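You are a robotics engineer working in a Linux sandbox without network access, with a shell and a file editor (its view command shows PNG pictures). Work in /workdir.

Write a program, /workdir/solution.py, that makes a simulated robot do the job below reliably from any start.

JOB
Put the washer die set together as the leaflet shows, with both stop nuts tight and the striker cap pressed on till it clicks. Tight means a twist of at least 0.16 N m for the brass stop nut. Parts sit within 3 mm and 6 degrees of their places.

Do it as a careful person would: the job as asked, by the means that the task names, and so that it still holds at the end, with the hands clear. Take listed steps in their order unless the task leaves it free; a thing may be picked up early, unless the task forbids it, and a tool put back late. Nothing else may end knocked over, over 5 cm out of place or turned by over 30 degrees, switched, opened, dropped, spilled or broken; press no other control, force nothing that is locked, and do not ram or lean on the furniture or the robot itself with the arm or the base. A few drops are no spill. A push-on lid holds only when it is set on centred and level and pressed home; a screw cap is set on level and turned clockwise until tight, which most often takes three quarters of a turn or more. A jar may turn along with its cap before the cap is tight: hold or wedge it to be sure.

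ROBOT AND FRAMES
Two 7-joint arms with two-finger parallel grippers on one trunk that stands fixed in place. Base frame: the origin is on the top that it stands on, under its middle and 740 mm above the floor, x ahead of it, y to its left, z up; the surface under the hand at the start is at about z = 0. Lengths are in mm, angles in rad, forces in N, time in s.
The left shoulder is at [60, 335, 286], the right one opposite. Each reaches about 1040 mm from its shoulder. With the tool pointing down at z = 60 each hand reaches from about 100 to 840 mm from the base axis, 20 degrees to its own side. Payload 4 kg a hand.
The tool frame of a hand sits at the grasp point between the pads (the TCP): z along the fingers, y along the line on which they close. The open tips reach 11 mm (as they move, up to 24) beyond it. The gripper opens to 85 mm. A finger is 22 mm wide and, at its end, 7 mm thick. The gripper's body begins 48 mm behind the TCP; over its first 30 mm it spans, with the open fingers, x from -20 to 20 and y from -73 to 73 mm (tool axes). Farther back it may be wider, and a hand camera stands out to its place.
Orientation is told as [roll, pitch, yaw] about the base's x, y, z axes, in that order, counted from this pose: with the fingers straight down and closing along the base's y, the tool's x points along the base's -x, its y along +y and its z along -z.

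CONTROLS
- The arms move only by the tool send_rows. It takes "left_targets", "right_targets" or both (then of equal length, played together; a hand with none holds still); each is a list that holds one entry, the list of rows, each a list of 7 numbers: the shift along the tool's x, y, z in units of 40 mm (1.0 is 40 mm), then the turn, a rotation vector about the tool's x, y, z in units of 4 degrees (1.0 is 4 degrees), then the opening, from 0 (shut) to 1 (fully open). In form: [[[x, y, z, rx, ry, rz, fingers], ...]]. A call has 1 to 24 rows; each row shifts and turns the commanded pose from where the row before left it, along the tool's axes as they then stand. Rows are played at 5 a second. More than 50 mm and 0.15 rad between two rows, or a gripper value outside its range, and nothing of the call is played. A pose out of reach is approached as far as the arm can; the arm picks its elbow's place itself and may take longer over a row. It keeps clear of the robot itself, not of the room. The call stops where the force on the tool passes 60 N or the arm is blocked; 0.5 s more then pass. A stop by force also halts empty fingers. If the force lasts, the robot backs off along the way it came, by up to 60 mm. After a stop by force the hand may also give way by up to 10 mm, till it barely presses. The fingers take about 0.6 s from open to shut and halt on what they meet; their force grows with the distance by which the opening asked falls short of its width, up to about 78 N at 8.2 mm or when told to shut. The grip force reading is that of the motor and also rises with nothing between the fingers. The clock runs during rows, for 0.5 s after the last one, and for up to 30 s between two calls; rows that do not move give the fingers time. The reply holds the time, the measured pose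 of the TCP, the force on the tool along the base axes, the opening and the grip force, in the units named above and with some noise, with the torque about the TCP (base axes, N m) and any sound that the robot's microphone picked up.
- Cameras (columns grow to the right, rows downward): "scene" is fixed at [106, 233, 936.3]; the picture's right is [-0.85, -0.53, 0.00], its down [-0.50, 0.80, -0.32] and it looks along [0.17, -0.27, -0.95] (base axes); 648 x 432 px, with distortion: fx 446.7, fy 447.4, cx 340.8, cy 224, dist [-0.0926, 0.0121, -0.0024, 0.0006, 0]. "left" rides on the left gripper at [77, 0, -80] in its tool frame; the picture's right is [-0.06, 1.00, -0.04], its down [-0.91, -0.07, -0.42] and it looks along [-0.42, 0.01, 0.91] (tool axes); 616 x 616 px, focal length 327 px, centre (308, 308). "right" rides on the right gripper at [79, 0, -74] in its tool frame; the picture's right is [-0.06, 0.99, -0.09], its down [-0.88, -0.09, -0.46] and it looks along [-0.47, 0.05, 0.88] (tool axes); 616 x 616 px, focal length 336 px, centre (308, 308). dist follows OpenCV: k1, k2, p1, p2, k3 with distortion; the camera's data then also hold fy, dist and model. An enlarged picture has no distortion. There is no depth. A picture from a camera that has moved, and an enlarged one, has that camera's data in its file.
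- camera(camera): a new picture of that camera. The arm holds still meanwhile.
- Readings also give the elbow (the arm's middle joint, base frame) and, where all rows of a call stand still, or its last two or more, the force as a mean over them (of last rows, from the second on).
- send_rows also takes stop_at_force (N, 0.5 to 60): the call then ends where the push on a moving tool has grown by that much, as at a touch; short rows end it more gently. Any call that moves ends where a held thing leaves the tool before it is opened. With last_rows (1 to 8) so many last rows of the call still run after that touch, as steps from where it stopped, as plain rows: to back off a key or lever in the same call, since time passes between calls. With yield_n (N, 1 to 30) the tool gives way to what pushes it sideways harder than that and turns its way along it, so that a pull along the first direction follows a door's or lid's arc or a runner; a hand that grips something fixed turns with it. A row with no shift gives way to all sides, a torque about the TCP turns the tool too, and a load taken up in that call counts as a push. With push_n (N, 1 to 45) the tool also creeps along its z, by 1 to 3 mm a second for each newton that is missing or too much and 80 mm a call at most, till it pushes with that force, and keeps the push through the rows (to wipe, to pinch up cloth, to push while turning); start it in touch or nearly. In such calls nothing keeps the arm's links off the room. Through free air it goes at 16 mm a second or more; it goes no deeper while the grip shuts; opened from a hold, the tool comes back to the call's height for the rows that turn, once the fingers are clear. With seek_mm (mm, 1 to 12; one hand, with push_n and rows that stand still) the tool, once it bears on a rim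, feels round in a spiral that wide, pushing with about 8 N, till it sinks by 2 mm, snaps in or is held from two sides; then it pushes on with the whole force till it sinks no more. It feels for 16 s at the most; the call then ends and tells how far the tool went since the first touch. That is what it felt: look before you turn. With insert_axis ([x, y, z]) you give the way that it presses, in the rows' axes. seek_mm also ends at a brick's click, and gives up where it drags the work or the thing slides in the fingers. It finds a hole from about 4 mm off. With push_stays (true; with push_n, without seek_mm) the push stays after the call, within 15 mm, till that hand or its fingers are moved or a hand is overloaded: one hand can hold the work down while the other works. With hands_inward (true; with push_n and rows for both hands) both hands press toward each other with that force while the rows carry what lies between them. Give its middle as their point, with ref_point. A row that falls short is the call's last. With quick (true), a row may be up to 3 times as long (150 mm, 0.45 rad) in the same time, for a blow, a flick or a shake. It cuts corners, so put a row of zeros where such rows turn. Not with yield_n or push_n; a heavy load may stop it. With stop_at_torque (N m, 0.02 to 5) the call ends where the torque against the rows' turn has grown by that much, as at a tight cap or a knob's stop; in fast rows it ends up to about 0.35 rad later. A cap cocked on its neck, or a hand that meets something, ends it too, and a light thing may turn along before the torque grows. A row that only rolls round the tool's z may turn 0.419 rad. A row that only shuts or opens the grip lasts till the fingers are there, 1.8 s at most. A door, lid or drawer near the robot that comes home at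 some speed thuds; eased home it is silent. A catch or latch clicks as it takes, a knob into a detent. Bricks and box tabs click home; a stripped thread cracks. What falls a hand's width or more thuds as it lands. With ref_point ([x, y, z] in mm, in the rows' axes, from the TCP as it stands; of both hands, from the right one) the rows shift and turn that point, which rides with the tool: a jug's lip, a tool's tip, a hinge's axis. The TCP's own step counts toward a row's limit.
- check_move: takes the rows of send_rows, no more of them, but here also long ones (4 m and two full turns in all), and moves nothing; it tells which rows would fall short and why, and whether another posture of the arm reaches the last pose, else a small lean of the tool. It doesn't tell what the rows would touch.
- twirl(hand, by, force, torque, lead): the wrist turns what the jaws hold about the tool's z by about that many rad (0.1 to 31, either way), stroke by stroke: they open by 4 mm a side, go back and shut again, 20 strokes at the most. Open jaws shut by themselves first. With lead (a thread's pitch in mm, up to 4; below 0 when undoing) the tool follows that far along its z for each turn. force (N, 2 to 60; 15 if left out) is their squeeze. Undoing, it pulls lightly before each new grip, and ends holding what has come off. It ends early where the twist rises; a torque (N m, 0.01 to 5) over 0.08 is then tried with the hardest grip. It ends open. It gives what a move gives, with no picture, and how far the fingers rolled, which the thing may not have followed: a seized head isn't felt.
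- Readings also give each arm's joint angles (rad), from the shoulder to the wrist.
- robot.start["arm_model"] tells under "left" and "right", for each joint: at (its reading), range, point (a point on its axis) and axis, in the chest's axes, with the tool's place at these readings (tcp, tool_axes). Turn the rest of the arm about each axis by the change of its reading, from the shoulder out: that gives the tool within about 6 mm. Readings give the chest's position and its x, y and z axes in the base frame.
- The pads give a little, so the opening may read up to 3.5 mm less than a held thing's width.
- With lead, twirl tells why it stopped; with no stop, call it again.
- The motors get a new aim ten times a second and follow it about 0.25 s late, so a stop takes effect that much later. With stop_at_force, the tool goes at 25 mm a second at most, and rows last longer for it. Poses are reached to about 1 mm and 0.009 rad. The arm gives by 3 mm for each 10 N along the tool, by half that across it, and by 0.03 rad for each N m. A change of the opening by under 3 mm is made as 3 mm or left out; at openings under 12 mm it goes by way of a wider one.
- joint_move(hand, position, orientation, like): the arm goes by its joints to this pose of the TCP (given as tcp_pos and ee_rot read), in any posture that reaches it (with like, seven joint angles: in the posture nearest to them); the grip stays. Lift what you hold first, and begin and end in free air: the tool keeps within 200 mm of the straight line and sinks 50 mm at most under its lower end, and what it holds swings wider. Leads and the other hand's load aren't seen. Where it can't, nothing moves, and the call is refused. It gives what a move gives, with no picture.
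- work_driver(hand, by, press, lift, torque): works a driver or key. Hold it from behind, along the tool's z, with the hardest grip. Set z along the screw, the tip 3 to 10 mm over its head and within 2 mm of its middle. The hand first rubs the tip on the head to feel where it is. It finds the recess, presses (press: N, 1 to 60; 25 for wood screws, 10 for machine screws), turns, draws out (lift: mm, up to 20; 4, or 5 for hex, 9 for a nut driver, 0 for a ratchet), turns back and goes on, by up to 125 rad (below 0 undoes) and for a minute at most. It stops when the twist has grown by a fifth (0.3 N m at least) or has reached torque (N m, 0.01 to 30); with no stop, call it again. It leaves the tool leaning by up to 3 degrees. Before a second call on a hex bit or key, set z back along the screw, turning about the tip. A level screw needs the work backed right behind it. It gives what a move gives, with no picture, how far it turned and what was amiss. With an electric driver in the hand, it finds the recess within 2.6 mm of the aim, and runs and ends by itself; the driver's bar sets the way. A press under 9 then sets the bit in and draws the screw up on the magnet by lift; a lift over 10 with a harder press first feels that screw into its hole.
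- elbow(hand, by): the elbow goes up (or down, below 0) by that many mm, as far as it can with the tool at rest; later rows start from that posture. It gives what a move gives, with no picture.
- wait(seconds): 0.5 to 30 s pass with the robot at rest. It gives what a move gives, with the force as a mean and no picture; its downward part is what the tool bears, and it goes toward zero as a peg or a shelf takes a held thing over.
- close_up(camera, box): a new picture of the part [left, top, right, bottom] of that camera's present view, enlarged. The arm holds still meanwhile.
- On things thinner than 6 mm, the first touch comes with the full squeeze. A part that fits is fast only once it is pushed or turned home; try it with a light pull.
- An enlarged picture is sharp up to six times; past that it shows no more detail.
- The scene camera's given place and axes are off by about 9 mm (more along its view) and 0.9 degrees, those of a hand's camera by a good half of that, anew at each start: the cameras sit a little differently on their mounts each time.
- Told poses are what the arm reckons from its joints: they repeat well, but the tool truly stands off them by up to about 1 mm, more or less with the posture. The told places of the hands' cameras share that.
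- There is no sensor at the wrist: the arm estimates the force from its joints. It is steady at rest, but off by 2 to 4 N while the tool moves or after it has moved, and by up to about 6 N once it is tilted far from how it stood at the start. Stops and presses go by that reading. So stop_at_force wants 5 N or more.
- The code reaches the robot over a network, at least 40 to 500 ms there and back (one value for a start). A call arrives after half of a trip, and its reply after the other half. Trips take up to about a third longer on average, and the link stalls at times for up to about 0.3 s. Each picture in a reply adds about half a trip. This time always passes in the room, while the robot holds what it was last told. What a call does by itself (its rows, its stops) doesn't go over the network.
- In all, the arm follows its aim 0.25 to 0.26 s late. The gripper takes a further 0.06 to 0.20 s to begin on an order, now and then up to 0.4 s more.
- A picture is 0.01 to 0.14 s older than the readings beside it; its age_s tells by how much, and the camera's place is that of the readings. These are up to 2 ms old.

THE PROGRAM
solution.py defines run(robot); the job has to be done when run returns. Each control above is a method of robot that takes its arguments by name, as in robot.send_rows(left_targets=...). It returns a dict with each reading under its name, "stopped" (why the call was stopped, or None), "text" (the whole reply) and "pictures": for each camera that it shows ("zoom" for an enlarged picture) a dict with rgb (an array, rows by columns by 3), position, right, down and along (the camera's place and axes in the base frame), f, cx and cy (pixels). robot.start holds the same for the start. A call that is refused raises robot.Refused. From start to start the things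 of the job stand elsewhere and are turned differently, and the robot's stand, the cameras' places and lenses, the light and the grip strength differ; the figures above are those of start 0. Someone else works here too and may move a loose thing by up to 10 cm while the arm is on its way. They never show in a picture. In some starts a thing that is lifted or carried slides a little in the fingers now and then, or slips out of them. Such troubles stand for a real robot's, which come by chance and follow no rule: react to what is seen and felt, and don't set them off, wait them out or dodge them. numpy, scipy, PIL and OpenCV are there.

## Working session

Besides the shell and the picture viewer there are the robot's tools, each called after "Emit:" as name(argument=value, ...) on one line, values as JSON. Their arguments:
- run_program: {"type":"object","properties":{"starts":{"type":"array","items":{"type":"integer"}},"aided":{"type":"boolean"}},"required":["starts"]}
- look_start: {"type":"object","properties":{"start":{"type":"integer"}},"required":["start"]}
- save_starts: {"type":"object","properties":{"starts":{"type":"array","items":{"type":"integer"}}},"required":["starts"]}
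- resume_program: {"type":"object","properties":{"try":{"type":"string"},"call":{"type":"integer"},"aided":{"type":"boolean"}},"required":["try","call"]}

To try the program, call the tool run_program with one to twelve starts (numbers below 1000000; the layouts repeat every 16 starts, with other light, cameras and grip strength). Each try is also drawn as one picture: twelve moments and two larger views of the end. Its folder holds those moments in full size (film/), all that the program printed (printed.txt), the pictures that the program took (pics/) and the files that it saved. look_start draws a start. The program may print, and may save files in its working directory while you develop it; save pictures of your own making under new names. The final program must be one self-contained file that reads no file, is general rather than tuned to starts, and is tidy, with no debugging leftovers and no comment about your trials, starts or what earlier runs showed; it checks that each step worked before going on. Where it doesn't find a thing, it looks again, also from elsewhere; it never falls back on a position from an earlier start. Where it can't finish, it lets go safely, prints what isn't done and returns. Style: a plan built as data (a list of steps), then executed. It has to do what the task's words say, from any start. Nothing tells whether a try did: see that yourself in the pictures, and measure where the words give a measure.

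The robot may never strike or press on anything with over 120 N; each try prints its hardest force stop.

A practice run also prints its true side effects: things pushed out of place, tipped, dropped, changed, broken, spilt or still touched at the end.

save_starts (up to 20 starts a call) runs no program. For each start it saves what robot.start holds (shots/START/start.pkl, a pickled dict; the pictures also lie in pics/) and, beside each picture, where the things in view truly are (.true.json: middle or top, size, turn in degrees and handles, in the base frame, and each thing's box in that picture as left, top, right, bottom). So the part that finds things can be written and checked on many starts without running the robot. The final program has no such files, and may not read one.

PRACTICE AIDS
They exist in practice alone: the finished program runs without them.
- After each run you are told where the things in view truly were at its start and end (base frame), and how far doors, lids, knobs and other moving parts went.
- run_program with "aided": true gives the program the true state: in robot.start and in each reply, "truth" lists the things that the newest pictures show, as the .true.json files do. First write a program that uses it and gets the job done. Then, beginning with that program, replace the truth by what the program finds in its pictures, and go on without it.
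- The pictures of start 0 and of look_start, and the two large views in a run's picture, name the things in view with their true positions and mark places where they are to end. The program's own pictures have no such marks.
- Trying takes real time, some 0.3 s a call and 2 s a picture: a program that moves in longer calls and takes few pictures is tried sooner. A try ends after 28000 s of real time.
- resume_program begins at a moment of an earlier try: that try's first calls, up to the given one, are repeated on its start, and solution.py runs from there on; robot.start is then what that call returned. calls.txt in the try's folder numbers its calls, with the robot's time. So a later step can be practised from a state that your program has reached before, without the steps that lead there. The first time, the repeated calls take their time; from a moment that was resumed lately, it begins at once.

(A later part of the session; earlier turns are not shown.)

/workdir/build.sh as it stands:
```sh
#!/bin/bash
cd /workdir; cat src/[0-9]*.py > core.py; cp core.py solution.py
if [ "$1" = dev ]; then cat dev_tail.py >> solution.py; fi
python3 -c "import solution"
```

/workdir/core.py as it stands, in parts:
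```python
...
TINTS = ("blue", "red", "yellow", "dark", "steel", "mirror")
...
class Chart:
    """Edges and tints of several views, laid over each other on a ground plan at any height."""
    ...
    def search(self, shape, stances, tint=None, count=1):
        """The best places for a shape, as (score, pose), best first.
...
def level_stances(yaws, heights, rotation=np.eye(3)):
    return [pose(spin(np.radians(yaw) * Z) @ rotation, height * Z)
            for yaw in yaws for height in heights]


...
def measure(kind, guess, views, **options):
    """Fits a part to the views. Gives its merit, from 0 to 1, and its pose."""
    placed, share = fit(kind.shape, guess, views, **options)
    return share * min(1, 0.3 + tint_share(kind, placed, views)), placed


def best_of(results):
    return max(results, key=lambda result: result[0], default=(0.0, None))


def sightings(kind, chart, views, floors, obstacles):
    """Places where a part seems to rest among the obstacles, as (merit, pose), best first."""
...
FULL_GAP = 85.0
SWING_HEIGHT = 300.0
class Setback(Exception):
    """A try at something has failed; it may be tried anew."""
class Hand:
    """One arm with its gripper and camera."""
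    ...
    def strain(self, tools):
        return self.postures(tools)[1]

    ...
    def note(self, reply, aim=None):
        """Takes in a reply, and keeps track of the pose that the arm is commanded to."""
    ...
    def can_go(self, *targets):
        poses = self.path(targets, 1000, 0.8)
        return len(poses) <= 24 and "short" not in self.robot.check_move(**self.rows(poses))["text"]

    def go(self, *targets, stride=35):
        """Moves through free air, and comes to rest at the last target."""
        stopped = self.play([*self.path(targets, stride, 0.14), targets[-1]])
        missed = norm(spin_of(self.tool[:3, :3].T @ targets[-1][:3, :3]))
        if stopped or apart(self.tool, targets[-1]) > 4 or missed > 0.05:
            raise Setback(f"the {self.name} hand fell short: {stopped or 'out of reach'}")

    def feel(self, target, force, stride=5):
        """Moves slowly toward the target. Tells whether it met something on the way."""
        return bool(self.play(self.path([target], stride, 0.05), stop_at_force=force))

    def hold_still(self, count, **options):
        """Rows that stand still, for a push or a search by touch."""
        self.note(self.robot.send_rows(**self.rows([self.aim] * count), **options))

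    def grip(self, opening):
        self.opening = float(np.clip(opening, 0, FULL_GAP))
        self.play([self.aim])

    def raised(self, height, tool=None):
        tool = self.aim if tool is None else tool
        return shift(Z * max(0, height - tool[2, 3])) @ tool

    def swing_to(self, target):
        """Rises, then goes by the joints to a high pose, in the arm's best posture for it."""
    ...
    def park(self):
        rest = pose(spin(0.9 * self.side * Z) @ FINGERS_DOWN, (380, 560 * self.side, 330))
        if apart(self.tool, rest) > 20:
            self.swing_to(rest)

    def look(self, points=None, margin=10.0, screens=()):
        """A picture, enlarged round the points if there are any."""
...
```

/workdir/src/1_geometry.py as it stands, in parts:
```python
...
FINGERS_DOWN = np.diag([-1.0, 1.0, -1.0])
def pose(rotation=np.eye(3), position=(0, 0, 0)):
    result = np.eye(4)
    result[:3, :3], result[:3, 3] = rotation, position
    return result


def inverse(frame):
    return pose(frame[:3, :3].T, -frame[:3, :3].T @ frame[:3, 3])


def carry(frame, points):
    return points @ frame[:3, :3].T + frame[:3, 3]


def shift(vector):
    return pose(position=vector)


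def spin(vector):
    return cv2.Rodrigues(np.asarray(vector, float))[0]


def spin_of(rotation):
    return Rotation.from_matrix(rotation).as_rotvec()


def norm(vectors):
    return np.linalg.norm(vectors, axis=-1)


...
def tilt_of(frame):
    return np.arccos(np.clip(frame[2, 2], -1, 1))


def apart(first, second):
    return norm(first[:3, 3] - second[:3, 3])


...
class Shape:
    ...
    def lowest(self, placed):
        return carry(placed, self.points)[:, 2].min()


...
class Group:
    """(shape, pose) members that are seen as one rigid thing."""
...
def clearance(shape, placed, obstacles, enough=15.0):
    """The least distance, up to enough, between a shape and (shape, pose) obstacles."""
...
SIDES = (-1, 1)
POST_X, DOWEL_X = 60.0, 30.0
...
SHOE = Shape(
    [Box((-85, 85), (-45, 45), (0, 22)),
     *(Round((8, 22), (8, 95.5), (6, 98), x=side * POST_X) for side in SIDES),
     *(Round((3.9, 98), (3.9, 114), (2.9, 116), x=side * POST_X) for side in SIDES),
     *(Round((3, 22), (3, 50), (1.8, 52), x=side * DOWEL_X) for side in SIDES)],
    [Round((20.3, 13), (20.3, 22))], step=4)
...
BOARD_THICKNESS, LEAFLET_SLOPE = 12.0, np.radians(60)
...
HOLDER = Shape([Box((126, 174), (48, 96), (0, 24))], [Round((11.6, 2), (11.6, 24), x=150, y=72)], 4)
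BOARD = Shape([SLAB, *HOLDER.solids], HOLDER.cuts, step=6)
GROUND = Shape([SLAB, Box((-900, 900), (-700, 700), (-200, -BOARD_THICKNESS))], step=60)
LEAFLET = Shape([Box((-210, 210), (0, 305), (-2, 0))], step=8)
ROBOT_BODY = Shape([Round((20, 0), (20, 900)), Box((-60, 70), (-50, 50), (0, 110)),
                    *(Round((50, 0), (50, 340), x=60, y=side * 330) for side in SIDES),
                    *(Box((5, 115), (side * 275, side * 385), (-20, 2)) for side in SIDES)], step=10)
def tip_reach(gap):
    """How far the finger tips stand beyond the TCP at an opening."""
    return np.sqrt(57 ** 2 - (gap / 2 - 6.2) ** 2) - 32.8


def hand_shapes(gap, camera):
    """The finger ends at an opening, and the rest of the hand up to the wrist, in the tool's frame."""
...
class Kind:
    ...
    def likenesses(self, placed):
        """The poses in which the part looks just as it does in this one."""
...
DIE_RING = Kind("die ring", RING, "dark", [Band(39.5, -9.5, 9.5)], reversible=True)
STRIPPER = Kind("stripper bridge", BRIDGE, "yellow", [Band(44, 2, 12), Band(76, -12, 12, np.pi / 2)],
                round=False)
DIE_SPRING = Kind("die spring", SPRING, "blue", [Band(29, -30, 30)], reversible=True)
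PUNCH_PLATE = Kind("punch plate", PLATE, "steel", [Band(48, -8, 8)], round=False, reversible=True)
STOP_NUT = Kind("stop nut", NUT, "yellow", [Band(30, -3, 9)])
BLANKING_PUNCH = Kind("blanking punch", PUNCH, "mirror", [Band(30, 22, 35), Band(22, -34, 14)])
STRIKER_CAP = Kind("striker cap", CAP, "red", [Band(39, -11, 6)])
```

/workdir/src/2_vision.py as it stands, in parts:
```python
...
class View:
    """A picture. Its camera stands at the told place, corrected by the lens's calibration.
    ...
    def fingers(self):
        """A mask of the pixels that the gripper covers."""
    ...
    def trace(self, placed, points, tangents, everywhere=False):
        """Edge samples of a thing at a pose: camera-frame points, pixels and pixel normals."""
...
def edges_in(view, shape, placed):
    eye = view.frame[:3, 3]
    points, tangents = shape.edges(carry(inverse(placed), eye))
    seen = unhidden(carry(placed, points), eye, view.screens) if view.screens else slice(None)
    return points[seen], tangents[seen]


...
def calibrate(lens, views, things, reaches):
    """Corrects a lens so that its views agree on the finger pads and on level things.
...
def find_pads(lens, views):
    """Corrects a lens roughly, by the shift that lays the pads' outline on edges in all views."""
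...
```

```bash
cd /workdir && cat > src/5_grasps.py <<'EOF'


# ---------------------------------------------------------------- choosing grasps

PAD_HALF_WIDTH, PAD_OVERSHOOT = 11.0, 7.0
STANDOFF = 45.0

# grasp is the tool's pose in the part's frame; source and target are poses of the part.
Move = namedtuple("Move", "cost hand grasp width opening source target")


def grasps_for(kind, pitches):
    """Ways to hold a part, as (cost, tool pose in the part's frame, width), cheapest first."""
    result = []
    for rank, band in enumerate(kind.bands):
        depths = [depth for depth in (20, 13, 11, 9, 6.5) if depth <= band.high - band.low + 3]
        for pitch, depth in itertools.product(np.radians(pitches), depths):
            cos, sin = np.cos(pitch), np.sin(pitch)
            cover = 1 / max(abs(cos) / PAD_OVERSHOOT, abs(sin) / PAD_HALF_WIDTH)
            height = band.high - depth + cover if cos > -0.1 else band.low + depth - cover
            grasp = pose(spin(band.yaw * Z) @ spin(pitch * Y) @ FINGERS_DOWN, height * Z)
            grasp = grasp @ shift((PAD_OVERSHOOT - tip_reach(band.width)) * Z)
            result.append((2 * rank + 1.5 * abs(pitch) + 12 / depth, grasp, band.width))
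    return sorted(result, key=lambda item: item[0])


def crowding(hand, gap, tool, obstacles):
    """A cost for how near the hand comes to the obstacles; inf where it may touch them."""
    cost = 0.0
    for shape, least, ample in zip(hand.lens.hand_shapes(gap), (1.2, 5), (3, 20)):
        room = clearance(shape, tool, obstacles, ample)
        if room < least:
            return np.inf
        cost += ((ample - room) / (ample - least)) ** 2
    return cost


def handiest(hand, places, grasp, gaps, obstacles, limit):
    """Of the poses of a part, the one where a grasp costs least, as (cost, pose)."""
    tools = places @ grasp
    lean = np.arccos(np.clip(-tools[:, 2, 2], -1, 1))
    best = limit, None
    places, tools, lean = places[lean < 1.2], tools[lean < 1.2], lean[lean < 1.2]
    if len(tools):
        costs = hand.strain(tools) + hand.strain(shift(130 * Z) @ tools) + 2 * lean ** 2
        for index in np.argsort(costs):
            cost, tool = costs[index], tools[index]
            for gap, back in (gaps[0], 0), (gaps[1], 0), (gaps[1], 20), (gaps[1], STANDOFF):
                if cost < best[0]:
                    cost += 0.5 * crowding(hand, gap, tool @ shift(-back * Z), obstacles)
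            if cost < best[0]:
                best = cost, places[index]
    return best


def plan_move(hands, kind, placed, goals, obstacles, pitches):
    """The cheapest way to take a part from where it is to one of the goals, or None."""
    sources = kind.likenesses(placed)
    targets = np.vstack([kind.likenesses(goal) for goal in goals])
    hands = sorted(hands, key=lambda hand: norm(hand.shoulder - placed[:3, 3]))
    best = None
    for (cost, grasp, width), hand in itertools.product(grasps_for(kind, pitches), hands):
        for spare, extra in (18, 0), (9, 1):
            gaps = width, min(width + spare, FULL_GAP)
            limit = (best.cost if best else 20) - cost - extra
            if limit < 0 or crowding(hand, width + 4, grasp, [(kind.shape, np.eye(4))]) == np.inf:
                continue
            taking, source = handiest(hand, sources, grasp, gaps, obstacles, limit)
            if source is not None:
                leaving, target = handiest(hand, targets, grasp, gaps, obstacles, limit - taking)
                if target is not None:
                    best = Move(cost + extra + taking + leaving, hand, grasp, *gaps, source, target)
    return best
EOF
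cat > src/6_bench.py <<'EOF'


# ---------------------------------------------------------------- knowing the workplace

SURE = 0.4                                      # the merit from which a fit is believed
SLIDING = (5, 5, 0.01, 1e-4, 1e-4, 0.05)        # the slack of a thing that stays on its floor


@dataclass(eq=False)
class Part:
    kind: Kind
    placed: np.ndarray


class Bench:
    """Where things are, and the looking that finds it out."""

    def __init__(self, robot):
        self.hands = [Hand(robot, name) for name in ("left", "right")]
        self.board = self.shoe = self.leaflet = None
        self.fitted = []        # (shape, pose in the shoe's frame)
        self.loose = []

    def call(self, hand):
        """Makes room for a hand by parking the other one."""
        for other in self.hands:
            if other is not hand:
                other.park()
        return hand

    def assembly(self):
        return [(SHOE, self.shoe), *((shape, self.shoe @ seat) for shape, seat in self.fitted)]

    def things(self, but=None):
        loose = [(part.kind.shape, part.placed) for part in self.loose if part is not but]
        return [(HOLDER, self.board), *self.assembly(), *loose]

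    def obstacles(self, but=None):
        fixed = [(GROUND, self.board), (LEAFLET, self.leaflet), (ROBOT_BODY, np.eye(4))]
        return fixed + self.things(but)

    def overview(self, hand, turn):
        """Pictures of the hand's half of the table; each turn takes them from other places."""
        views = []
        for x, y, yaw in (370, 280, 0.3), (340, 30, 0.0):
            x, y = x + 35 * np.sin(2 * turn), y + 60 * np.sin(turn)
            rotation = spin(hand.side * yaw * Z) @ spin(0.15 * Y) @ FINGERS_DOWN
            self.call(hand).swing_to(pose(rotation, (x, hand.side * y, 380)))
            views.append(hand.look())
        return views

    def search_shoe(self, views, height):
        chart = Chart(views, self.board[:2, 3] - (250, 350), self.board[:2, 3] + (250, 350), 2.5)
        found = chart.search(SHOE, level_stances(range(-180, 0, 2), [height]), "steel")
        return found[0][1]

    def calibrate_hand(self, hand, turn):
        """Calibrates a hand's camera on the board and the shoe. Gives its overview and the shoe."""
        lens = hand.lens
        lens.correction = np.eye(4)
        views = self.overview(hand, turn)
        find_pads(lens, views)
        stances = level_stances(np.arange(-120, -59, 1.5), (-10, 0, 10, 20, 30))
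        _, board = Chart(views, (0, -550), (750, 550), 5).search(BOARD, stances)[0]
        self.board, = calibrate(lens, views, [(BOARD, board)], (6, 4, 2, 1))
        things = [(BOARD, self.board), (SHOE, self.search_shoe(views, self.board[2, 3]))]
        self.board, shoe = calibrate(lens, views, things, (2, 1, 0.5))
        near = []
        for yaw, height in (0.5, 300), (2.0, 210), (3.5, 210):
            above = pose(spin(hand.side * yaw * Z) @ FINGERS_DOWN, shoe[:3, 3] + height * Z)
            hand.swing_to(hand.raised(SWING_HEIGHT, above))
            hand.go(above)
            near.append(hand.look(carry(shoe, SHOE.points)))
        shoe, = calibrate(lens, views + near, [(SHOE, shoe)], (2, 1.2, 0.7, 0.4, 0.25))
        if fit(SHOE, shoe, near, (0.4,), SLIDING)[1] < SURE:
            raise Setback("the die shoe was not found")
        return views, shoe

    def find_fixtures(self, turn):
        """Finds the board, the shoe and the leaflet. Gives the overview that it took."""
        (left, first), (right, second) = (self.calibrate_hand(hand, turn) for hand in self.hands)
        if apart(first, second) > 6:
            raise Setback("the hands disagree on where the die shoe is")
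        views = left + right
        self.shoe = pose(second[:3, :3], (first[:3, 3] + second[:3, 3]) / 2)
        self.board[2, 3] = self.shoe[2, 3]
        self.board, _ = fit(BOARD, self.board, views, (3, 2, 1), SLIDING)
        stances = level_stances(range(-130, -49), [self.board[2, 3] - BOARD_THICKNESS + 1],
                                spin(LEAFLET_SLOPE * X))
        _, leaflet = Chart(views, (300, -550), (800, 550), 3).search(LEAFLET, stances, "steel")[0]
        self.leaflet, _ = fit(LEAFLET, leaflet, views, (3, 2, 1), (3, 0.01))
        return views

    def close_views(self, hand, kind, guess, but=None):
        """Enlarged pictures of a place from two sides."""
        x, y, _ = guess[:3, 3]
        reach = guess[:3, 3] + (kind.shape.radius + 12) * np.vstack([np.eye(3), -np.eye(3)])
        rotation = spin(0.3 * hand.side * Z) @ spin(0.15 * Y) @ FINGERS_DOWN
        views = []
        for side in SIDES:
            position = max(x + 60 + 30 * side, 300), y + 90 * side * hand.side, SWING_HEIGHT
            self.call(hand).swing_to(pose(rotation, position))
            views.append(hand.look(reach, 0, self.things(but)))
        return views

    def floors(self):
        return [self.shoe[2, 3] + height for height in (-BOARD_THICKNESS, 0)]

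    def inspect(self, kind, guess, but=None):
        """Has a close look at a place where a part may be. Gives the best (merit, pose) there."""
        hand = min(self.hands, key=lambda hand: norm(hand.shoulder - guess[:3, 3]))
        views = self.close_views(hand, kind, guess, but)
        span = kind.shape.radius + 25
        chart = Chart(views, guess[:2, 3] - span, guess[:2, 3] + span, 1.5)
        found = sightings(kind, chart, views, self.floors(), self.obstacles(but))
        return best_of(measure(kind, placed, views) for _, placed in [(0, guess), *found[:1]])

    def survey(self, kinds, views):
        """Finds the loose parts of these kinds."""
        middle = self.board[1, 3]
        chart = Chart(views, (40, middle - 480), (660, middle + 480), 2)
        self.loose = []
        for kind in sorted(set(kinds), key=lambda kind: (TINTS.index(kind.tint), -kind.shape.radius)):
            found = sightings(kind, chart, views, self.floors(), self.obstacles())
            wanted = len(self.loose) + kinds.count(kind)
            for _, guess in found[:5]:
                if len(self.loose) < wanted:
                    merit, placed = self.inspect(kind, guess)
                    if merit > 0.3:
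                        self.loose.append(Part(kind, placed))

    def follow_shoe(self, views):
        """Measures the shoe anew, with all that is fitted to it."""
        whole = Group([(SHOE, np.eye(4)), *self.fitted])
        shoe, share = fit(whole, self.shoe, views, slack=SLIDING)
        if share < 0.3:
            raise Setback("the die shoe is not where it was")
        self.shoe = shoe
EOF
cat > src/7_job.py <<'EOF'


# ---------------------------------------------------------------- handling parts

SQUEEZE = 9.0                                   # how far under a part's width the fingers are sent
IN_FINGERS = (2, 0.3, 2, 0.02, 0.1, 0.02)       # the slack of a held part, in the grasp's axes
ANY_PITCH = range(-165, 181, 15)

# seat is the part's middle in the shoe's frame, travel the way from first touch down to there;
# pitches are the angles, in degrees, that the fingers may make with the part's axis.
Step = namedtuple("Step", "words kind seat travel pitches fasten")


class Load:
    """A part on its way, from the grasp to the release."""

    def __init__(self, bench, part, move):
        self.bench, self.part, self.move = bench, part, move
        self.hand, self.kind, self.grasp = move.hand, part.kind, move.grasp

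    @property
    def placed(self):
        return self.hand.tool @ inverse(self.grasp)

    def check_grip(self):
        if abs(self.hand.gap - self.move.width) > 4:
            raise Setback(f"the {self.kind.name} is not in the fingers")

    def take(self):
        hand, kind, move = self.bench.call(self.hand), self.kind, self.move
        ready = move.source @ self.grasp @ shift(-STANDOFF * Z)
        hand.opening = move.opening
        hand.swing_to(hand.raised(SWING_HEIGHT, ready))
        hand.go(ready)
        view = hand.look(carry(move.source, kind.shape.points), 12, self.bench.things(self.part))
        merit, source = measure(kind, move.source, [view], slack=(1.5, 0.02))
        if merit < 0.25:
            raise Setback(f"the {kind.name} is not where it was")
        tool = pose(move.source[:3, :3], source[:3, 3]) @ self.grasp
        hand.go(tool @ shift(-30 * Z))
        if hand.feel(tool, 8, stride=3):
            raise Setback(f"the fingers met something on their way to the {kind.name}")
        hand.grip(move.width - SQUEEZE)
        self.check_grip()

    def bring_to(self, target):
        """Carries the part to a pose, no higher than it takes to clear what is on the way."""
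        hand, tool = self.hand, target @ self.grasp
        hang = max((place @ self.grasp)[2, 3] - self.kind.shape.lowest(place)
                   for place in (self.placed, target))
        height = self.bench.shoe[2, 3] + 135 + hang
        hand.go(hand.raised(min(height, hand.aim[2, 3] + 30)), stride=10)
        way = hand.raised(height), hand.raised(height, tool), tool
        if hand.can_go(*way):
            hand.go(*way, stride=25)
        else:
            hand.swing_to(hand.raised(SWING_HEIGHT, tool))
            hand.go(tool, stride=25)
        self.check_grip()

    def look_at(self):
        """Measures how the part sits in the fingers."""
        view = self.hand.look(carry(self.placed, self.kind.shape.points), 8)
        merit, placed = measure(self.kind, self.placed, [view], slack=IN_FINGERS)
        self.grasp = inverse(placed) @ view.tool

    def enter(self, step):
        """Lowers the part into its seat. Gives how far above the seat it has come to rest."""
        bench, hand = self.bench, self.hand
        seat = inverse(bench.shoe) @ self.move.target
        self.bring_to(shift(max(step.travel + 15, 40) * Z) @ bench.shoe @ seat)
        self.look_at()
        screens = [(self.kind.shape, self.placed)]
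        bench.follow_shoe([hand.look(carry(bench.shoe, SHOE.points), 10, screens)])
        seated = bench.shoe @ seat @ self.grasp
        for _ in range(2):
            hand.go(shift((step.travel + 5) * Z) @ seated, stride=10)
        hand.feel(shift(-2 * Z) @ seated, 12, stride=2)
        self.check_grip()
        return hand.tool[2, 3] - seated[2, 3]

    def release(self):
        hand = self.hand
        hand.grip(self.move.opening)
        hand.go(hand.aim @ shift(-STANDOFF * Z), stride=15)


def leave(load, short):
    """The part only has to lie in its seat."""
    if short > 2.5:
        raise Setback(f"the {load.kind.name} stuck {short:.0f} mm above its seat")


def screw_tight(load, short):
    hand = load.hand
    for _ in range(4):
        hand.note(hand.robot.twirl(hand=hand.name, by=31, force=25, torque=0.3, lead=1.25))
        if "twist" in hand.reply["text"]:
            break


def press_home(load, short):
    load.hand.hold_still(12, push_n=45)


PLAN = [
    Step("lay the die ring in the shoe's pocket", DIE_RING, (0, 0, 24), 9, range(-30, 31, 15), leave),
    Step("set the stripper bridge on its dowels", STRIPPER, (0, 0, 34), 30, range(-30, 31, 15), leave),
    Step("slip the first spring on a post", DIE_SPRING, (-POST_X, 0, 52), 94, range(-60, 61, 15), leave),
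    Step("slip the second spring on a post", DIE_SPRING, (POST_X, 0, 52), 94, range(-60, 61, 15), leave),
    Step("slide the punch plate on the posts", PUNCH_PLATE, (0, 0, 90), 34, range(-30, 31, 15), leave),
    Step("screw the first stop nut tight", STOP_NUT, (-POST_X, 0, 107), 18, [0], screw_tight),
    Step("screw the second stop nut tight", STOP_NUT, (POST_X, 0, 107), 18, [0], screw_tight),
    Step("put the punch through the plate", BLANKING_PUNCH, (0, 0, 76), 58, range(-45, 46, 15), leave),
    Step("press the striker cap on the punch", STRIKER_CAP, (0, 0, 115), 8, [0], press_home),
]


def carry_out(bench, step):
    seat = bench.shoe @ shift(step.seat)
    part = min((part for part in bench.loose if part.kind is step.kind),
               key=lambda part: apart(part.placed, seat))
    move = plan_move(bench.hands, step.kind, part.placed, [seat], bench.obstacles(part), step.pitches)
    if move is None:
        raise Setback("no grasp")
    load = Load(bench, part, move)
    load.take()
    step.fasten(load, load.enter(step))
    load.release()
    bench.loose.remove(part)
    seat = bench.shoe @ shift(step.seat)
    view = load.hand.look(carry(seat, step.kind.shape.points), 15, bench.things())
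    measure(step.kind, seat, [view], slack=(2, 0.05))
    bench.fitted.append((step.kind.shape, shift(step.seat)))


def run(robot):
    bench = Bench(robot)
    views = bench.find_fixtures(0)
    bench.survey([step.kind for step in PLAN], views)
    for step in PLAN:
        carry_out(bench, step)
    for hand in bench.hands:
        hand.park()
EOF
cat > dev_tail.py <<'EOF'


# ================================================================ development hooks
import sys as _sys, time as _time, pickle as _pickle, traceback as _tb
np.set_printoptions(precision=1, suppress=True, linewidth=200)
_S = dict(n=0, t=0.0, pic=0, log=[], truth={}, o=0)
def _log(*a):
    with open("log.txt", "a") as f: print("[%d %.0fs]" % (_S["n"], _S["t"]), *a, file=f)
def _p(T): return "%s t%.1f y%.1f" % (T[:3, 3], np.degrees(tilt_of(T)), np.degrees(np.arctan2(T[1, 0], T[0, 0])))
def _overlay(v, items):
    im = np.uint8(np.clip(v.image, 0, 255))[:, :, ::-1].copy()
    for sh, T in items:
        l, p, n = v.trace(T, *edges_in(v, sh, T))
        for q in p: cv2.circle(im, tuple(np.int32(q * 16)), 24, (0, 255, 0), -1, cv2.LINE_AA, 4)
    return im
class _Rec:
    def __init__(s, r): s.r, s.start, s.Refused = r, r.start, r.Refused
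    def __getattr__(s, name):
        def call(**k):
            try: rep = getattr(s.r, name)(**k)
            except s.r.Refused as e:
                _log("REFUSED", name, e); _S["log"].append((name, k, str(e))); raise
            _S["n"] += 1; _S["t"] = rep.get("time_s", _S["t"])
            keep = dict(rep); keep["pictures"] = {c: dict(p, rgb=cv2.imencode(".png", p["rgb"])[1]) for c, p in (rep.get("pictures") or {}).items()}
            _S["log"].append((name, k, keep))
            opts = {a: b for a, b in k.items() if "targets" not in a}
            h = k.get("hand") or ("left" if "left_targets" in k else "right")
            extra = [l for l in rep["text"].split("\n") if l and not l.startswith(("left_", "right_", "time_s", "chest"))]
            if name in ("twirl", "wait") or name == "send_rows" and (opts or rep["stopped"] or extra) or name == "joint_move" and rep["stopped"]:
                _log("  ", name, h, opts, "pos", np.array(rep[h + "_tcp_pos"]), "F", rep[h + "_ft_force"], "gap", rep[h + "_finger_gap"], "|", rep["stopped"], "|", " / ".join(extra))
            if name == "check_move" and "short" in rep["text"]: _log("   check_move", rep["text"][:200])
            return rep
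        return call
_fit = fit
def fit(shape, guess, views, *a, **k):
    T, q = _fit(shape, guess, views, *a, **k)
    f = _sys._getframe(1); names = []
    while f and len(names) < 4: names.append(f.f_code.co_name); f = f.f_back
    if "sightings" not in names:
        who = [n for n in names if n not in ("measure", "<genexpr>", "best_of", "<listcomp>")][0]
        nm = next((n for n, v in globals().items() if v is shape), "GROUP"); _S["o"] += 1
        _log("  fit#%d" % _S["o"], who, nm, "q%.2f" % q, _p(T), "moved", (T - guess)[:3, 3])
        cv2.imwrite("o%03d_%s_%s.jpg" % (_S["o"], who, nm), np.hstack([cv2.resize(_overlay(v, [(shape, T)]), (616, 616)) for v in views[:2]]))
    return T, q
def _wrap(owner, name, say):
    old = getattr(owner, name) if owner else globals()[name]
    def new(*a, **k):
        t = _time.process_time()
        try: r = old(*a, **k)
        except Setback as e: _log("SETBACK in", name, e); raise
        _log(name, say(r, *a), "cpu %.1f" % (_time.process_time() - t)); return r
    setattr(owner, name, new) if owner else globals().__setitem__(name, new)
_wrap(None, "plan_move", lambda m, hs, kind, *a: kind.name + (" none" if m is None else " %s cost %.1f open %.0f grasp z%.1f pitch %.0f; tool %s -> %s" % (m.hand.name, m.cost, m.opening, m.grasp[2, 3], 180 - np.degrees(tilt_of(m.grasp)), _p(m.source @ m.grasp), _p(m.target @ m.grasp))))
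_wrap(Bench, "inspect", lambda r, b, kind, g, *a: "%s merit %.2f %s" % (kind.name, r[0], _p(r[1])))
_wrap(Bench, "calibrate_hand", lambda r, b, h, *a: "%s corr %s %s shoe %s" % (h.name, h.lens.correction[:3, 3], np.degrees(spin_of(h.lens.correction[:3, :3])), _p(r[1])))
_wrap(Load, "enter", lambda r, l, *a: "%s short %.1f grasp drift %s" % (l.kind.name, r, _p(inverse(l.grasp @ inverse(l.move.grasp)))))
_run = run
def run(robot):
    try: _run(_Rec(robot))
    except Exception: _log(_tb.format_exc()); print("CRASH", _tb.format_exc()[-300:])
    finally:
        _log("end; cpu %.0f" % _time.process_time())
        _pickle.dump((robot.start, _S["log"]), open("rec.pkl", "wb"))
EOF
./build.sh dev && cat > t_plan.py <<'EOF'
from dev import *
import time
cal=pickle.load(open('tmp/cal7.pkl','rb'))
for s in (0,3,4,7,15):
    st,L=pickle.load(open(f'runs/007_start{s}/log.pkl','rb')); R=types.SimpleNamespace(start=st)
    B=Bench(R); H=dict(zip(('left','right'),B.hands))
    H['left'].lens.correction,H['right'].lens.correction,B.board,B.shoe,B.leaflet=cal[s]; B.board[2,3]=B.shoe[2,3]
    V=[View(p,H[h].lens,g) for h,p,g in L]
    B.inspect=lambda kind,g,but=None:(1,shift(Z*max(0,-clearance(kind.shape,g,[(GROUND,B.board)])))@g)
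    B.survey([p.kind for p in PLAN],V)
    for step in PLAN:
        seat=B.shoe@shift(step.seat); t0=time.time()
        part=min((p for p in B.loose if p.kind is step.kind),key=lambda p:apart(p.placed,seat))
        m=plan_move(B.hands,step.kind,part.placed,[seat],B.obstacles(part),step.pitches)
        f=lambda T:'lean%.0f yaw%.0f'%(180-np.degrees(tilt_of(T)),np.degrees(np.arctan2(-T[0,1],T[1,1])))
        print(s,step.kind.name,'t%.0f'%np.degrees(tilt_of(part.placed)),None if m is None else '%s c%.1f o%.0f z%.1f p%.0f %s -> %s'%(m.hand.name,m.cost,m.opening-m.width,m.grasp[2,3]-tip_reach(m.width),180-np.degrees(tilt_of(m.grasp)),f(m.source@m.grasp),f(m.target@m.grasp)),'%.1fs'%(time.time()-t0))
        B.loose.remove(part); B.fitted.append((step.kind.shape,shift(step.seat)))
EOF
python3 t_plan.py
```

```text
0 die ring t1 right c1.5 o18 z0.5 p0 lean1 yaw-41 -> lean0 yaw-119 1.0s
0 stripper bridge t1 left c1.4 o18 z1.0 p0 lean1 yaw162 -> lean0 yaw98 0.1s
0 die spring t0 right c1.4 o18 z17.0 p0 lean0 yaw-39 -> lean0 yaw-74 0.5s
0 die spring t0 left c1.4 o18 z17.0 p0 lean0 yaw1 -> lean0 yaw-164 0.7s
0 punch plate t3 None 0.5s
0 stop nut t3 right c1.1 o18 z-4.0 p0 lean3 yaw-165 -> lean0 yaw31 0.1s
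0 stop nut t6 left c1.0 o18 z-4.0 p0 lean6 yaw167 -> lean0 yaw31 0.0s
0 blanking punch t0 right c1.3 o18 z24.0 p0 lean0 yaw27 -> lean0 yaw31 0.3s
0 striker cap t21 None 0.5s
3 die ring t2 left c1.6 o18 z0.5 p0 lean2 yaw-152 -> lean0 yaw56 0.8s
3 stripper bridge t1 right c1.2 o18 z-1.0 p0 lean1 yaw-107 -> lean0 yaw-94 0.1s
3 die spring t1 left c1.7 o18 z17.0 p0 lean1 yaw99 -> lean0 yaw86 0.7s
3 die spring t3 right c1.9 o18 z9.7 p15 lean12 yaw-67 -> lean15 yaw131 0.7s
3 punch plate t3 right c0.9 o18 z-5.0 p0 lean3 yaw-66 -> lean0 yaw-94 0.1s
3 stop nut t16 left c1.4 o18 z-2.0 p0 lean16 yaw-171 -> lean0 yaw71 0.1s
3 stop nut t6 left c1.0 o18 z-4.0 p0 lean6 yaw116 -> lean0 yaw71 0.0s
3 blanking punch t0 left c1.3 o18 z24.0 p0 lean0 yaw15 -> lean0 yaw131 0.3s
3 striker cap t2 right c0.9 o18 z-7.0 p0 lean2 yaw108 -> lean0 yaw161 0.1s
4 die ring t0 right c1.5 o18 z0.5 p0 lean0 yaw164 -> lean0 yaw-101 1.0s
4 stripper bridge t1 right c1.3 o18 z1.0 p0 lean1 yaw-121 -> lean0 yaw-133 0.1s
4 die spring t94 right c5.2 o18 z7.4 p60 lean34 yaw-167 -> lean60 yaw-71 1.2s
4 die spring t91 left c5.2 o18 z15.9 p30 lean59 yaw102 -> lean30 yaw34 0.9s
4 punch plate t2 right c0.9 o18 z-5.0 p0 lean2 yaw-83 -> lean0 yaw-133 0.1s
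4 stop nut t6 left c1.0 o18 z-4.0 p0 lean6 yaw97 -> lean0 yaw-11 0.1s
4 stop nut t3 left c1.0 o18 z-4.0 p0 lean3 yaw146 -> lean0 yaw-11 0.0s
4 blanking punch t0 right c1.3 o18 z24.0 p0 lean0 yaw108 -> lean0 yaw-41 0.4s
4 striker cap t1 right c0.9 o18 z-7.0 p0 lean1 yaw33 -> lean0 yaw-11 0.2s
7 die ring t1 right c1.5 o18 z0.5 p0 lean1 yaw131 -> lean0 yaw-126 0.9s
7 stripper bridge t0 right c1.4 o18 z1.0 p0 lean0 yaw-108 -> lean0 yaw-94 0.1s
7 die spring t1 right c1.7 o18 z17.0 p0 lean1 yaw-64 -> lean0 yaw-96 0.9s
7 die spring t0 left c1.4 o18 z17.0 p0 lean0 yaw41 -> lean0 yaw84 0.9s
7 punch plate t2 right c1.0 o18 z-5.0 p0 lean2 yaw40 -> lean0 yaw-94 0.1s
7 stop nut t11 right c1.1 o18 z-4.0 p0 lean11 yaw-88 -> lean0 yaw144 0.1s
7 stop nut t48 left c2.6 o18 z-2.0 p0 lean48 yaw-174 -> lean0 yaw84 0.1s
7 blanking punch t0 right c1.3 o18 z24.0 p0 lean0 yaw161 -> lean0 yaw144 0.3s
7 striker cap t1 right c1.0 o18 z-7.0 p0 lean1 yaw-149 -> lean0 yaw144 0.2s
15 die ring t0 right c1.6 o18 z0.5 p0 lean0 yaw-136 -> lean0 yaw-106 1.2s
15 stripper bridge t1 left c2.2 o18 z1.0 p0 lean1 yaw164 -> lean0 yaw103 0.1s
15 die spring t1 right c2.0 o18 z9.7 p15 lean16 yaw-114 -> lean15 yaw-31 0.7s
15 die spring t0 right c1.4 o18 z17.0 p0 lean0 yaw151 -> lean0 yaw29 0.9s
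15 punch plate t2 right c0.9 o18 z-5.0 p0 lean2 yaw-83 -> lean0 yaw-77 0.1s
15 stop nut t2 right c0.9 o18 z-4.0 p0 lean2 yaw141 -> lean0 yaw-136 0.1s
15 stop nut t19 left c1.5 o18 z-2.0 p0 lean19 yaw33 -> lean0 yaw29 0.1s
15 blanking punch t0 right c1.3 o18 z24.0 p0 lean0 yaw-150 -> lean0 yaw119 0.4s
15 striker cap t0 right c0.9 o18 z-7.0 p0 lean0 yaw-1 -> lean0 yaw29 0.2s
```

```bash
cd /workdir && python3 - <<'EOF'
p='src/5_grasps.py'; s=open(p).read()
s=s.replace('''        costs = hand.strain(tools) + hand.strain(shift(130 * Z) @ tools) + 2 * lean ** 2
''','''        across = np.maximum(0, -hand.side * carry(np.eye(4), tools[:, :3, 3])[:, 1]) / 200
        costs = hand.strain(tools) + hand.strain(shift(130 * Z) @ tools) + 2 * lean ** 2 + across ** 2
'''.replace('carry(np.eye(4), tools[:, :3, 3])[:, 1]','tools[:, 1, 3]'))
open(p,'w').write(s)
EOF
./build.sh dev
```

```text
(no output)
```

Emit:
run_program(starts=[2])

```text
start 2: the program ran to its end; ended at 372 s after 149 calls; force stops 0; side effects: none; picture: runs/008_start2/film.png
truly, at the start (base frame, mm): die shoe middle [358.0, 24.0, 68.0], turned -83.0 degrees; die ring middle [414.0, 186.0, 21.0], turned 39.0 degrees; yellow stripper bridge middle [297.0, 203.0, 22.0], turned 97.0 degrees; blue die spring middle [213.0, -123.0, 40.0], turned 147.0 degrees; blue die spring middle [306.0, 284.0, 40.0], turned -85.0 degrees; punch plate middle [234.0, 37.0, 18.0], turned -107.0 degrees; blanking punch middle [470.0, -152.0, 46.0], turned -68.0 degrees; red striker cap middle [391.0, -208.0, 21.0], turned -85.0 degrees; brass stop nut middle [330.0, -237.0, 19.0], turned -160.0 degrees; brass stop nut middle [177.0, -222.0, 7.0], turned 159.0 degrees; washer die set leaflet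 middle [590.0, 43.0, 131.0], turned -84.0 degrees; washer die set kit board middle [323.0, 20.0, 16.0], turned -83.0 degrees
truly, at the end (base frame, mm): die shoe middle [358.0, 24.0, 68.0], turned -83.0 degrees; die ring middle [358.0, 24.0, 35.0], turned -154.0 degrees; yellow stripper bridge middle [359.0, 23.0, 46.0], turned 97.0 degrees; blue die spring middle [213.0, -123.0, 40.0], turned 147.0 degrees; blue die spring middle [306.0, 284.0, 40.0], turned -85.0 degrees; punch plate middle [234.0, 37.0, 18.0], turned -107.0 degrees; blanking punch middle [470.0, -152.0, 46.0], turned -68.0 degrees; red striker cap middle [391.0, -208.0, 21.0], turned -85.0 degrees; brass stop nut middle [330.0, -237.0, 19.0], turned -160.0 degrees; brass stop nut middle [177.0, -222.0, 7.0], turned 159.0 degrees; washer die set kit board middle [323.0, 20.0, 16.0], turned -83.0 degrees; washer die set leaflet middle [590.0, 43.0, 131.0], turned -84.0 degrees
CRASH release
    hand.go(hand.aim @ shift(-STANDOFF * Z), stride=15)
    ~~~~~~~^^^^^^^^^^^^^^^^^^^^^^^^^^^^^^^^^^^^^^^^^^^^
  File "solution.py", line 808, in go
    raise Setback(f"the {self.name} hand fell short: {stopped or 'out of reach'}")
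<run_path>.Setback: the left hand fell short: out of reach
```

```bash
cd /workdir && cut -c1-260 runs/008_start2/log.txt | grep -v "fit#.*inspect" | head -70; ls runs/008_start2 | tr '\n' ' '
```

```text
[2 17s]    send_rows right {} pos [ 380.1 -560.   330.2] F [-1.4, -0.1, 0.6] gap 85.2 | None | right joints allow a turn about the tool's z of: [5.934, -1.222]
[4 22s]    send_rows left {} pos [370.1 280.1 379.9] F [0.5, 0.6, 1.5] gap 85.2 | None | left joints allow a turn about the tool's z of: [1.396, -5.76]
[7 28s]    send_rows left {} pos [339.5  30.  380.1] F [0.2, 0.0, 0.7] gap 85.2 | None | left joints allow a turn about the tool's z of: [1.571, -5.585]
[10 36s]    send_rows left {} pos [357.1  23.2 311.3] F [-0.7, 0.1, 2.4] gap 85.2 | None | left joints allow a turn about the tool's z of: [2.269, -4.887]
[11 37s]    send_rows left {} pos [358.   22.6 310.1] F [-0.7, 0.3, 2.9] gap 85.2 | None | left joints allow a turn about the tool's z of: [2.269, -4.887]
[14 44s]    send_rows left {} pos [358.   23.3 299.5] F [-0.7, 0.0, 2.0] gap 85.2 | None | left joints allow a turn about the tool's z of: [3.665, -3.316]
[15 46s]    send_rows left {} pos [358.3  23.1 221.1] F [0.1, 0.3, 2.1] gap 85.2 | None | left joints allow a turn about the tool's z of: [3.84, -3.316]
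[17 49s]    send_rows left {} pos [357.9  23.2 300.7] F [-0.6, 0.6, 1.4] gap 85.2 | None | left joints allow a turn about the tool's z of: [3.665, -3.316]
[19 56s]    send_rows left {} pos [357.6  23.1 299.9] F [-1.7, 0.6, -0.3] gap 85.2 | None | left joints allow a turn about the tool's z of: [5.236, -1.745]
[20 57s]    send_rows left {} pos [358.   22.5 220.2] F [-1.0, -0.3, 1.7] gap 85.2 | None | left joints allow a turn about the tool's z of: [5.236, -1.745]
[21 57s]   fit#1 calibrate_hand SHOE q0.74 [358.2  23.3  11.4] t0.0 y-83.4 moved [ 0. -0. -0.]
[21 57s] calibrate_hand left corr [-8.1  1.1 -4.3] [-0.3 -0.1 -0.2] shoe [358.2  23.3  11.4] t0.0 y-83.4 cpu 2.5
[22 60s]    send_rows left {} pos [357.8  23.  300.9] F [0.2, -1.7, 1.8] gap 85.2 | None | left joints allow a turn about the tool's z of: [5.236, -1.745]
[24 74s]    send_rows left {} pos [380.3 560.  330.1] F [-0.1, -0.2, 0.4] gap 85.2 | None | left joints allow a turn about the tool's z of: [1.222, -5.934]
[26 78s]    send_rows right {} pos [ 370.6 -279.5  379.9] F [-0.5, -1.7, 0.4] gap 85.2 | None | right joints allow a turn about the tool's z of: [5.76, -1.396]
[29 84s]    send_rows right {} pos [340.  -30.1 380.6] F [-0.2, -1.3, 1.0] gap 85.2 | None | right joints allow a turn about the tool's z of: [5.585, -1.571]
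[32 91s]    send_rows right {} pos [359.8  23.5 312. ] F [-0.1, -1.2, 0.5] gap 85.2 | None | right joints allow a turn about the tool's z of: [4.887, -2.094]
[33 92s]    send_rows right {} pos [359.8  23.5 312. ] F [0.0, -1.2, 0.5] gap 85.2 | None | right joints allow a turn about the tool's z of: [4.887, -2.094]
[36 100s]    send_rows right {} pos [359.7  23.8 300.1] F [0.3, 1.0, 3.3] gap 85.2 | None | right joints allow a turn about the tool's z of: [3.316, -3.665]
[37 101s]    send_rows right {} pos [360.7  23.3 221.7] F [-0.2, 1.4, 1.5] gap 85.2 | None | right joints allow a turn about the tool's z of: [4.363, -3.84]
[39 104s]    send_rows right {} pos [360.5  23.5 301. ] F [-1.4, -0.3, 2.4] gap 85.2 | None | right joints allow a turn about the tool's z of: [3.316, -3.665]
[41 110s]    send_rows right {} pos [359.9  24.4 300.4] F [0.0, -2.1, 0.8] gap 85.2 | None | right joints allow a turn about the tool's z of: [1.745, -5.236]
[42 112s]    send_rows right {} pos [359.7  23.7 222. ] F [-1.3, 0.1, 0.2] gap 85.2 | None | right joints allow a turn about the tool's z of: [1.745, -5.236]
[43 112s]   fit#2 calibrate_hand SHOE q0.76 [358.   23.3  11.2] t0.0 y-83.4 moved [ 0. -0. -0.]
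[43 112s] calibrate_hand right corr [-3.8  2.6 -4.1] [-0.4  0.2  0.1] shoe [358.   23.4  11.2] t0.0 y-83.4 cpu 2.6
[43 112s]   fit#3 find_fixtures BOARD q0.51 [323.3  19.7  11.3] t0.0 y-83.4 moved [-2.2 -0.2 -0. ]
[43 112s]   fit#4 find_fixtures LEAFLET q0.91 [494.2  33.6   3. ] t60.2 y-84.6 moved [-0.8 -1.4  2.8]
[44 118s]    send_rows right {} pos [360.3  23.7 300.5] F [0.9, -0.4, -0.8] gap 85.2 | None | right joints allow a turn about the tool's z of: [1.745, -5.236]
[46 129s]    send_rows right {} pos [300.  -33.  299.8] F [-1.4, -0.1, 2.1] gap 85.2 | None | right joints allow a turn about the tool's z of: [5.061, -2.269]
[49 135s]    send_rows right {} pos [ 302.5 -213.1  300.3] F [0.4, 0.2, 1.3] gap 85.2 | None | right joints allow a turn about the tool's z of: [5.411, -2.094]
[50 135s] inspect die spring merit 0.74 [ 212.3 -122.9   40.7] t0.2 y87.7 cpu 1.3
[52 141s]    send_rows right {} pos [ 381.  -559.9  330.3] F [-1.6, -0.9, 1.9] gap 85.2 | None | right joints allow a turn about the tool's z of: [5.934, -1.222]
[54 145s]    send_rows left {} pos [335.7 195.5 300.2] F [0.3, -0.1, 0.8] gap 85.2 | None | left joints allow a turn about the tool's z of: [1.92, -5.411]
[57 150s]    send_rows left {} pos [395.7 375.2 300. ] F [1.2, -1.5, 0.7] gap 85.2 | None | left joints allow a turn about the tool's z of: [1.222, -6.109]
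[58 150s] inspect die spring merit 0.73 [305.9 284.5  39.5] t0.2 y98.4 cpu 1.4
[60 157s]    send_rows left {} pos [380.  559.7 330. ] F [-0.3, -0.4, 0.2] gap 85.2 | None | left joints allow a turn about the tool's z of: [1.222, -5.934]
[62 163s]    send_rows right {} pos [ 420.5 -119.1  299.8] F [-0.5, -1.6, 1.4] gap 85.2 | None | right joints allow a turn about the tool's z of: [5.585, -1.745]
[65 167s]    send_rows right {} pos [ 480.7 -297.7  300.6] F [-2.7, -2.0, -0.3] gap 85.2 | None | right joints allow a turn about the tool's z of: [6.109, -1.222]
[66 167s] inspect striker cap merit 0.91 [ 390.8 -208.6   22.1] t0.2 y-130.2 cpu 1.2
[68 178s]    send_rows right {} pos [ 380.2 -560.3  329.9] F [0.4, -2.3, 0.3] gap 85.2 | None | right joints allow a turn about the tool's z of: [5.934, -1.222]
[70 184s]    send_rows left {} pos [327.6 112.9 300.2] F [0.5, -0.7, 0.6] gap 85.2 | None | left joints allow a turn about the tool's z of: [2.094, -5.236]
[73 188s]    send_rows left {} pos [387.5 293.  299.9] F [-0.6, -1.0, 0.2] gap 85.2 | None | left joints allow a turn about the tool's z of: [1.571, -5.76]
[74 188s] inspect stripper bridge merit 0.72 [297.2 202.7  22.1] t0.2 y96.6 cpu 3.5
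[76 198s]    send_rows left {} pos [379.8 559.8 330.3] F [-0.5, -1.4, 1.4] gap 85.2 | None | left joints allow a turn about the tool's z of: [1.222, -5.934]
[78 203s]    send_rows right {} pos [ 359.7 -147.1  300.1] F [-0.1, -1.4, -0.4] gap 85.2 | None | right joints allow a turn about the tool's z of: [5.411, -1.92]
[81 207s]    send_rows right {} pos [ 420.  -326.5  300.2] F [-0.3, -1.2, -0.3] gap 85.2 | None | right joints allow a turn about the tool's z of: [5.934, -1.396]
[82 207s] inspect stop nut merit 0.75 [ 329.8 -237.1   19.9] t0.6 y153.2 cpu 1.3
[84 213s]    send_rows right {} pos [ 299.7 -131.4  300.2] F [-0.3, -0.6, 0.1] gap 85.2 | None | right joints allow a turn about the tool's z of: [5.236, -2.269]
[87 219s]    send_rows right {} pos [ 300.1 -311.9  299.8] F [-0.3, 1.3, 1.3] gap 85.2 | None | right joints allow a turn about the tool's z of: [5.934, -1.745]
[88 219s] inspect stop nut merit 0.67 [ 176.3 -221.5    7.8] t3.9 y89.1 cpu 1.3
[90 227s]    send_rows right {} pos [ 380.  -560.6  330.4] F [-0.3, -1.8, 1.0] gap 85.2 | None | right joints allow a turn about the tool's z of: [5.934, -1.222]
[92 233s]    send_rows left {} pos [444.4  96.1 300.4] F [0.8, 0.4, 1.4] gap 85.2 | None | left joints allow a turn about the tool's z of: [1.571, -6.283]
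[95 237s]    send_rows left {} pos [504.9 275.9 300.2] F [-0.6, -0.6, 1.4] gap 85.2 | None | left joints allow a turn about the tool's z of: [1.222, -6.283]
[96 237s] inspect die ring merit 0.73 [414.3 185.9  20.9] t0.0 y-82.9 cpu 1.9
[98 250s]    send_rows left {} pos [299.9 -53.1 300.3] F [1.4, 0.8, 3.2] gap 85.2 | None | left joints allow a turn about the tool's z of: [2.094, -5.236]
[101 255s]    send_rows left {} pos [324.5 126.5 300.2] F [-0.7, -1.9, 1.1] gap 85.2 | None | left joints allow a turn about the tool's z of: [2.094, -5.236]
[102 255s] inspect punch plate merit 0.73 [234.4  36.5  17.9] t0.4 y73.0 cpu 4.4
[104 268s]    send_rows left {} pos [380.2 560.1 330.3] F [0.2, -1.8, 2.1] gap 85.2 | None | left joints allow a turn about the tool's z of: [1.222, -5.934]
[106 274s]    send_rows right {} pos [499.9 -62.2 299.8] F [-0.9, -0.6, 2.4] gap 85.2 | None | right joints allow a turn about the tool's z of: [5.76, -1.396]
[109 278s]    send_rows right {} pos [ 560.1 -241.6  300.3] F [-0.9, 0.9, 0.9] gap 85.2 | None | right joints allow a turn about the tool's z of: [6.109, -0.873]
[110 278s] inspect blanking punch merit 0.70 [ 469.8 -151.8   46.6] t0.1 y91.4 cpu 2.1
[110 278s] plan_move die ring left cost 1.5 open 58 grasp z23.1 pitch 0; tool [414.3 185.8  44. ] t180.0 y76.1 -> [358.1  23.3  58.4] t180.0 y-116.9 cpu 0.8
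[112 288s]    send_rows right {} pos [ 380.  -560.1  329.9] F [0.5, 0.1, 1.2] gap 85.2 | None | right joints allow a turn about the tool's z of: [5.934, -1.222]
[114 304s]    send_rows left {} pos [414.5 186.  300.1] F [0.5, 1.3, 0.8] gap 57.1 | None | left joints allow a turn about the tool's z of: [5.934, -1.047]
[115 306s]    send_rows left {} pos [413.2 186.1  88.5] F [-0.7, -0.3, 1.0] gap 57.1 | None | left joints allow a turn about the tool's z of: [6.109, -2.443]
[116 306s]   fit#23 take RING q0.88 [414.5 185.8  21.5] t0.1 y-103.9 moved [ 0.2 -0.   0.6]
[117 308s]    send_rows left {} pos [414.2 186.   74.4] F [-0.2, 0.1, 2.8] gap 57.1 | None | left joints allow a turn about the tool's z of: [6.109, -2.443]
[118 311s]    send_rows left {'stop_at_force': 8} pos [414.2 185.9  44.1] F [0.5, 0.0, 1.6] gap 57.1 | None | left joints allow a turn about the tool's z of: [5.934, -2.443]
[119 313s]    send_rows left {} pos [414.2 186.   43.9] F [0.0, -0.1, 1.7] gap 39.6 | None | left joints allow a turn about the tool's z of: [5.934, -2.443]
[120 314s]    send_rows left {} pos [414.3 185.5  74.5] F [-0.6, -0.3, -1.2] gap 39.6 | None | left joints allow a turn about the tool's z of: [6.109, -2.443]
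calls.txt film film.png log.txt o001_calibrate_hand_SHOE.jpg o002_calibrate_hand_SHOE.jpg o003_find_fixtures_BOARD.jpg o004_find_fixtures_LEAFLET.jpg o005_inspect_SPRING.jpg o006_inspect_SPRING.jpg o007_inspect_SPRING.jpg o008_inspect_SPRING.jpg o009_inspect_CAP.jpg o010_inspect_CAP.jpg o011_inspect_BRIDGE.jpg o012_inspect_BRIDGE.jpg o013_inspect_NUT.jpg o014_inspect_NUT.jpg o015_inspect_NUT.jpg o016_inspect_NUT.jpg o017_inspect_RING.jpg o018_inspect_RING.jpg o019_inspect_PLATE.jpg o020_inspect_PLATE.jpg o021_inspect_PUNCH.jpg o022_inspect_PUNCH.jpg o023_take_RING.jpg o024_look_at_RING.jpg o025_follow_shoe_GROUP.jpg o026_carry_out_RING.jpg o027_take_BRIDGE.jpg o028_look_at_BRIDGE.jpg o029_follow_shoe_GROUP.jpg pics printed.txt rec.pkl solution.py 
```

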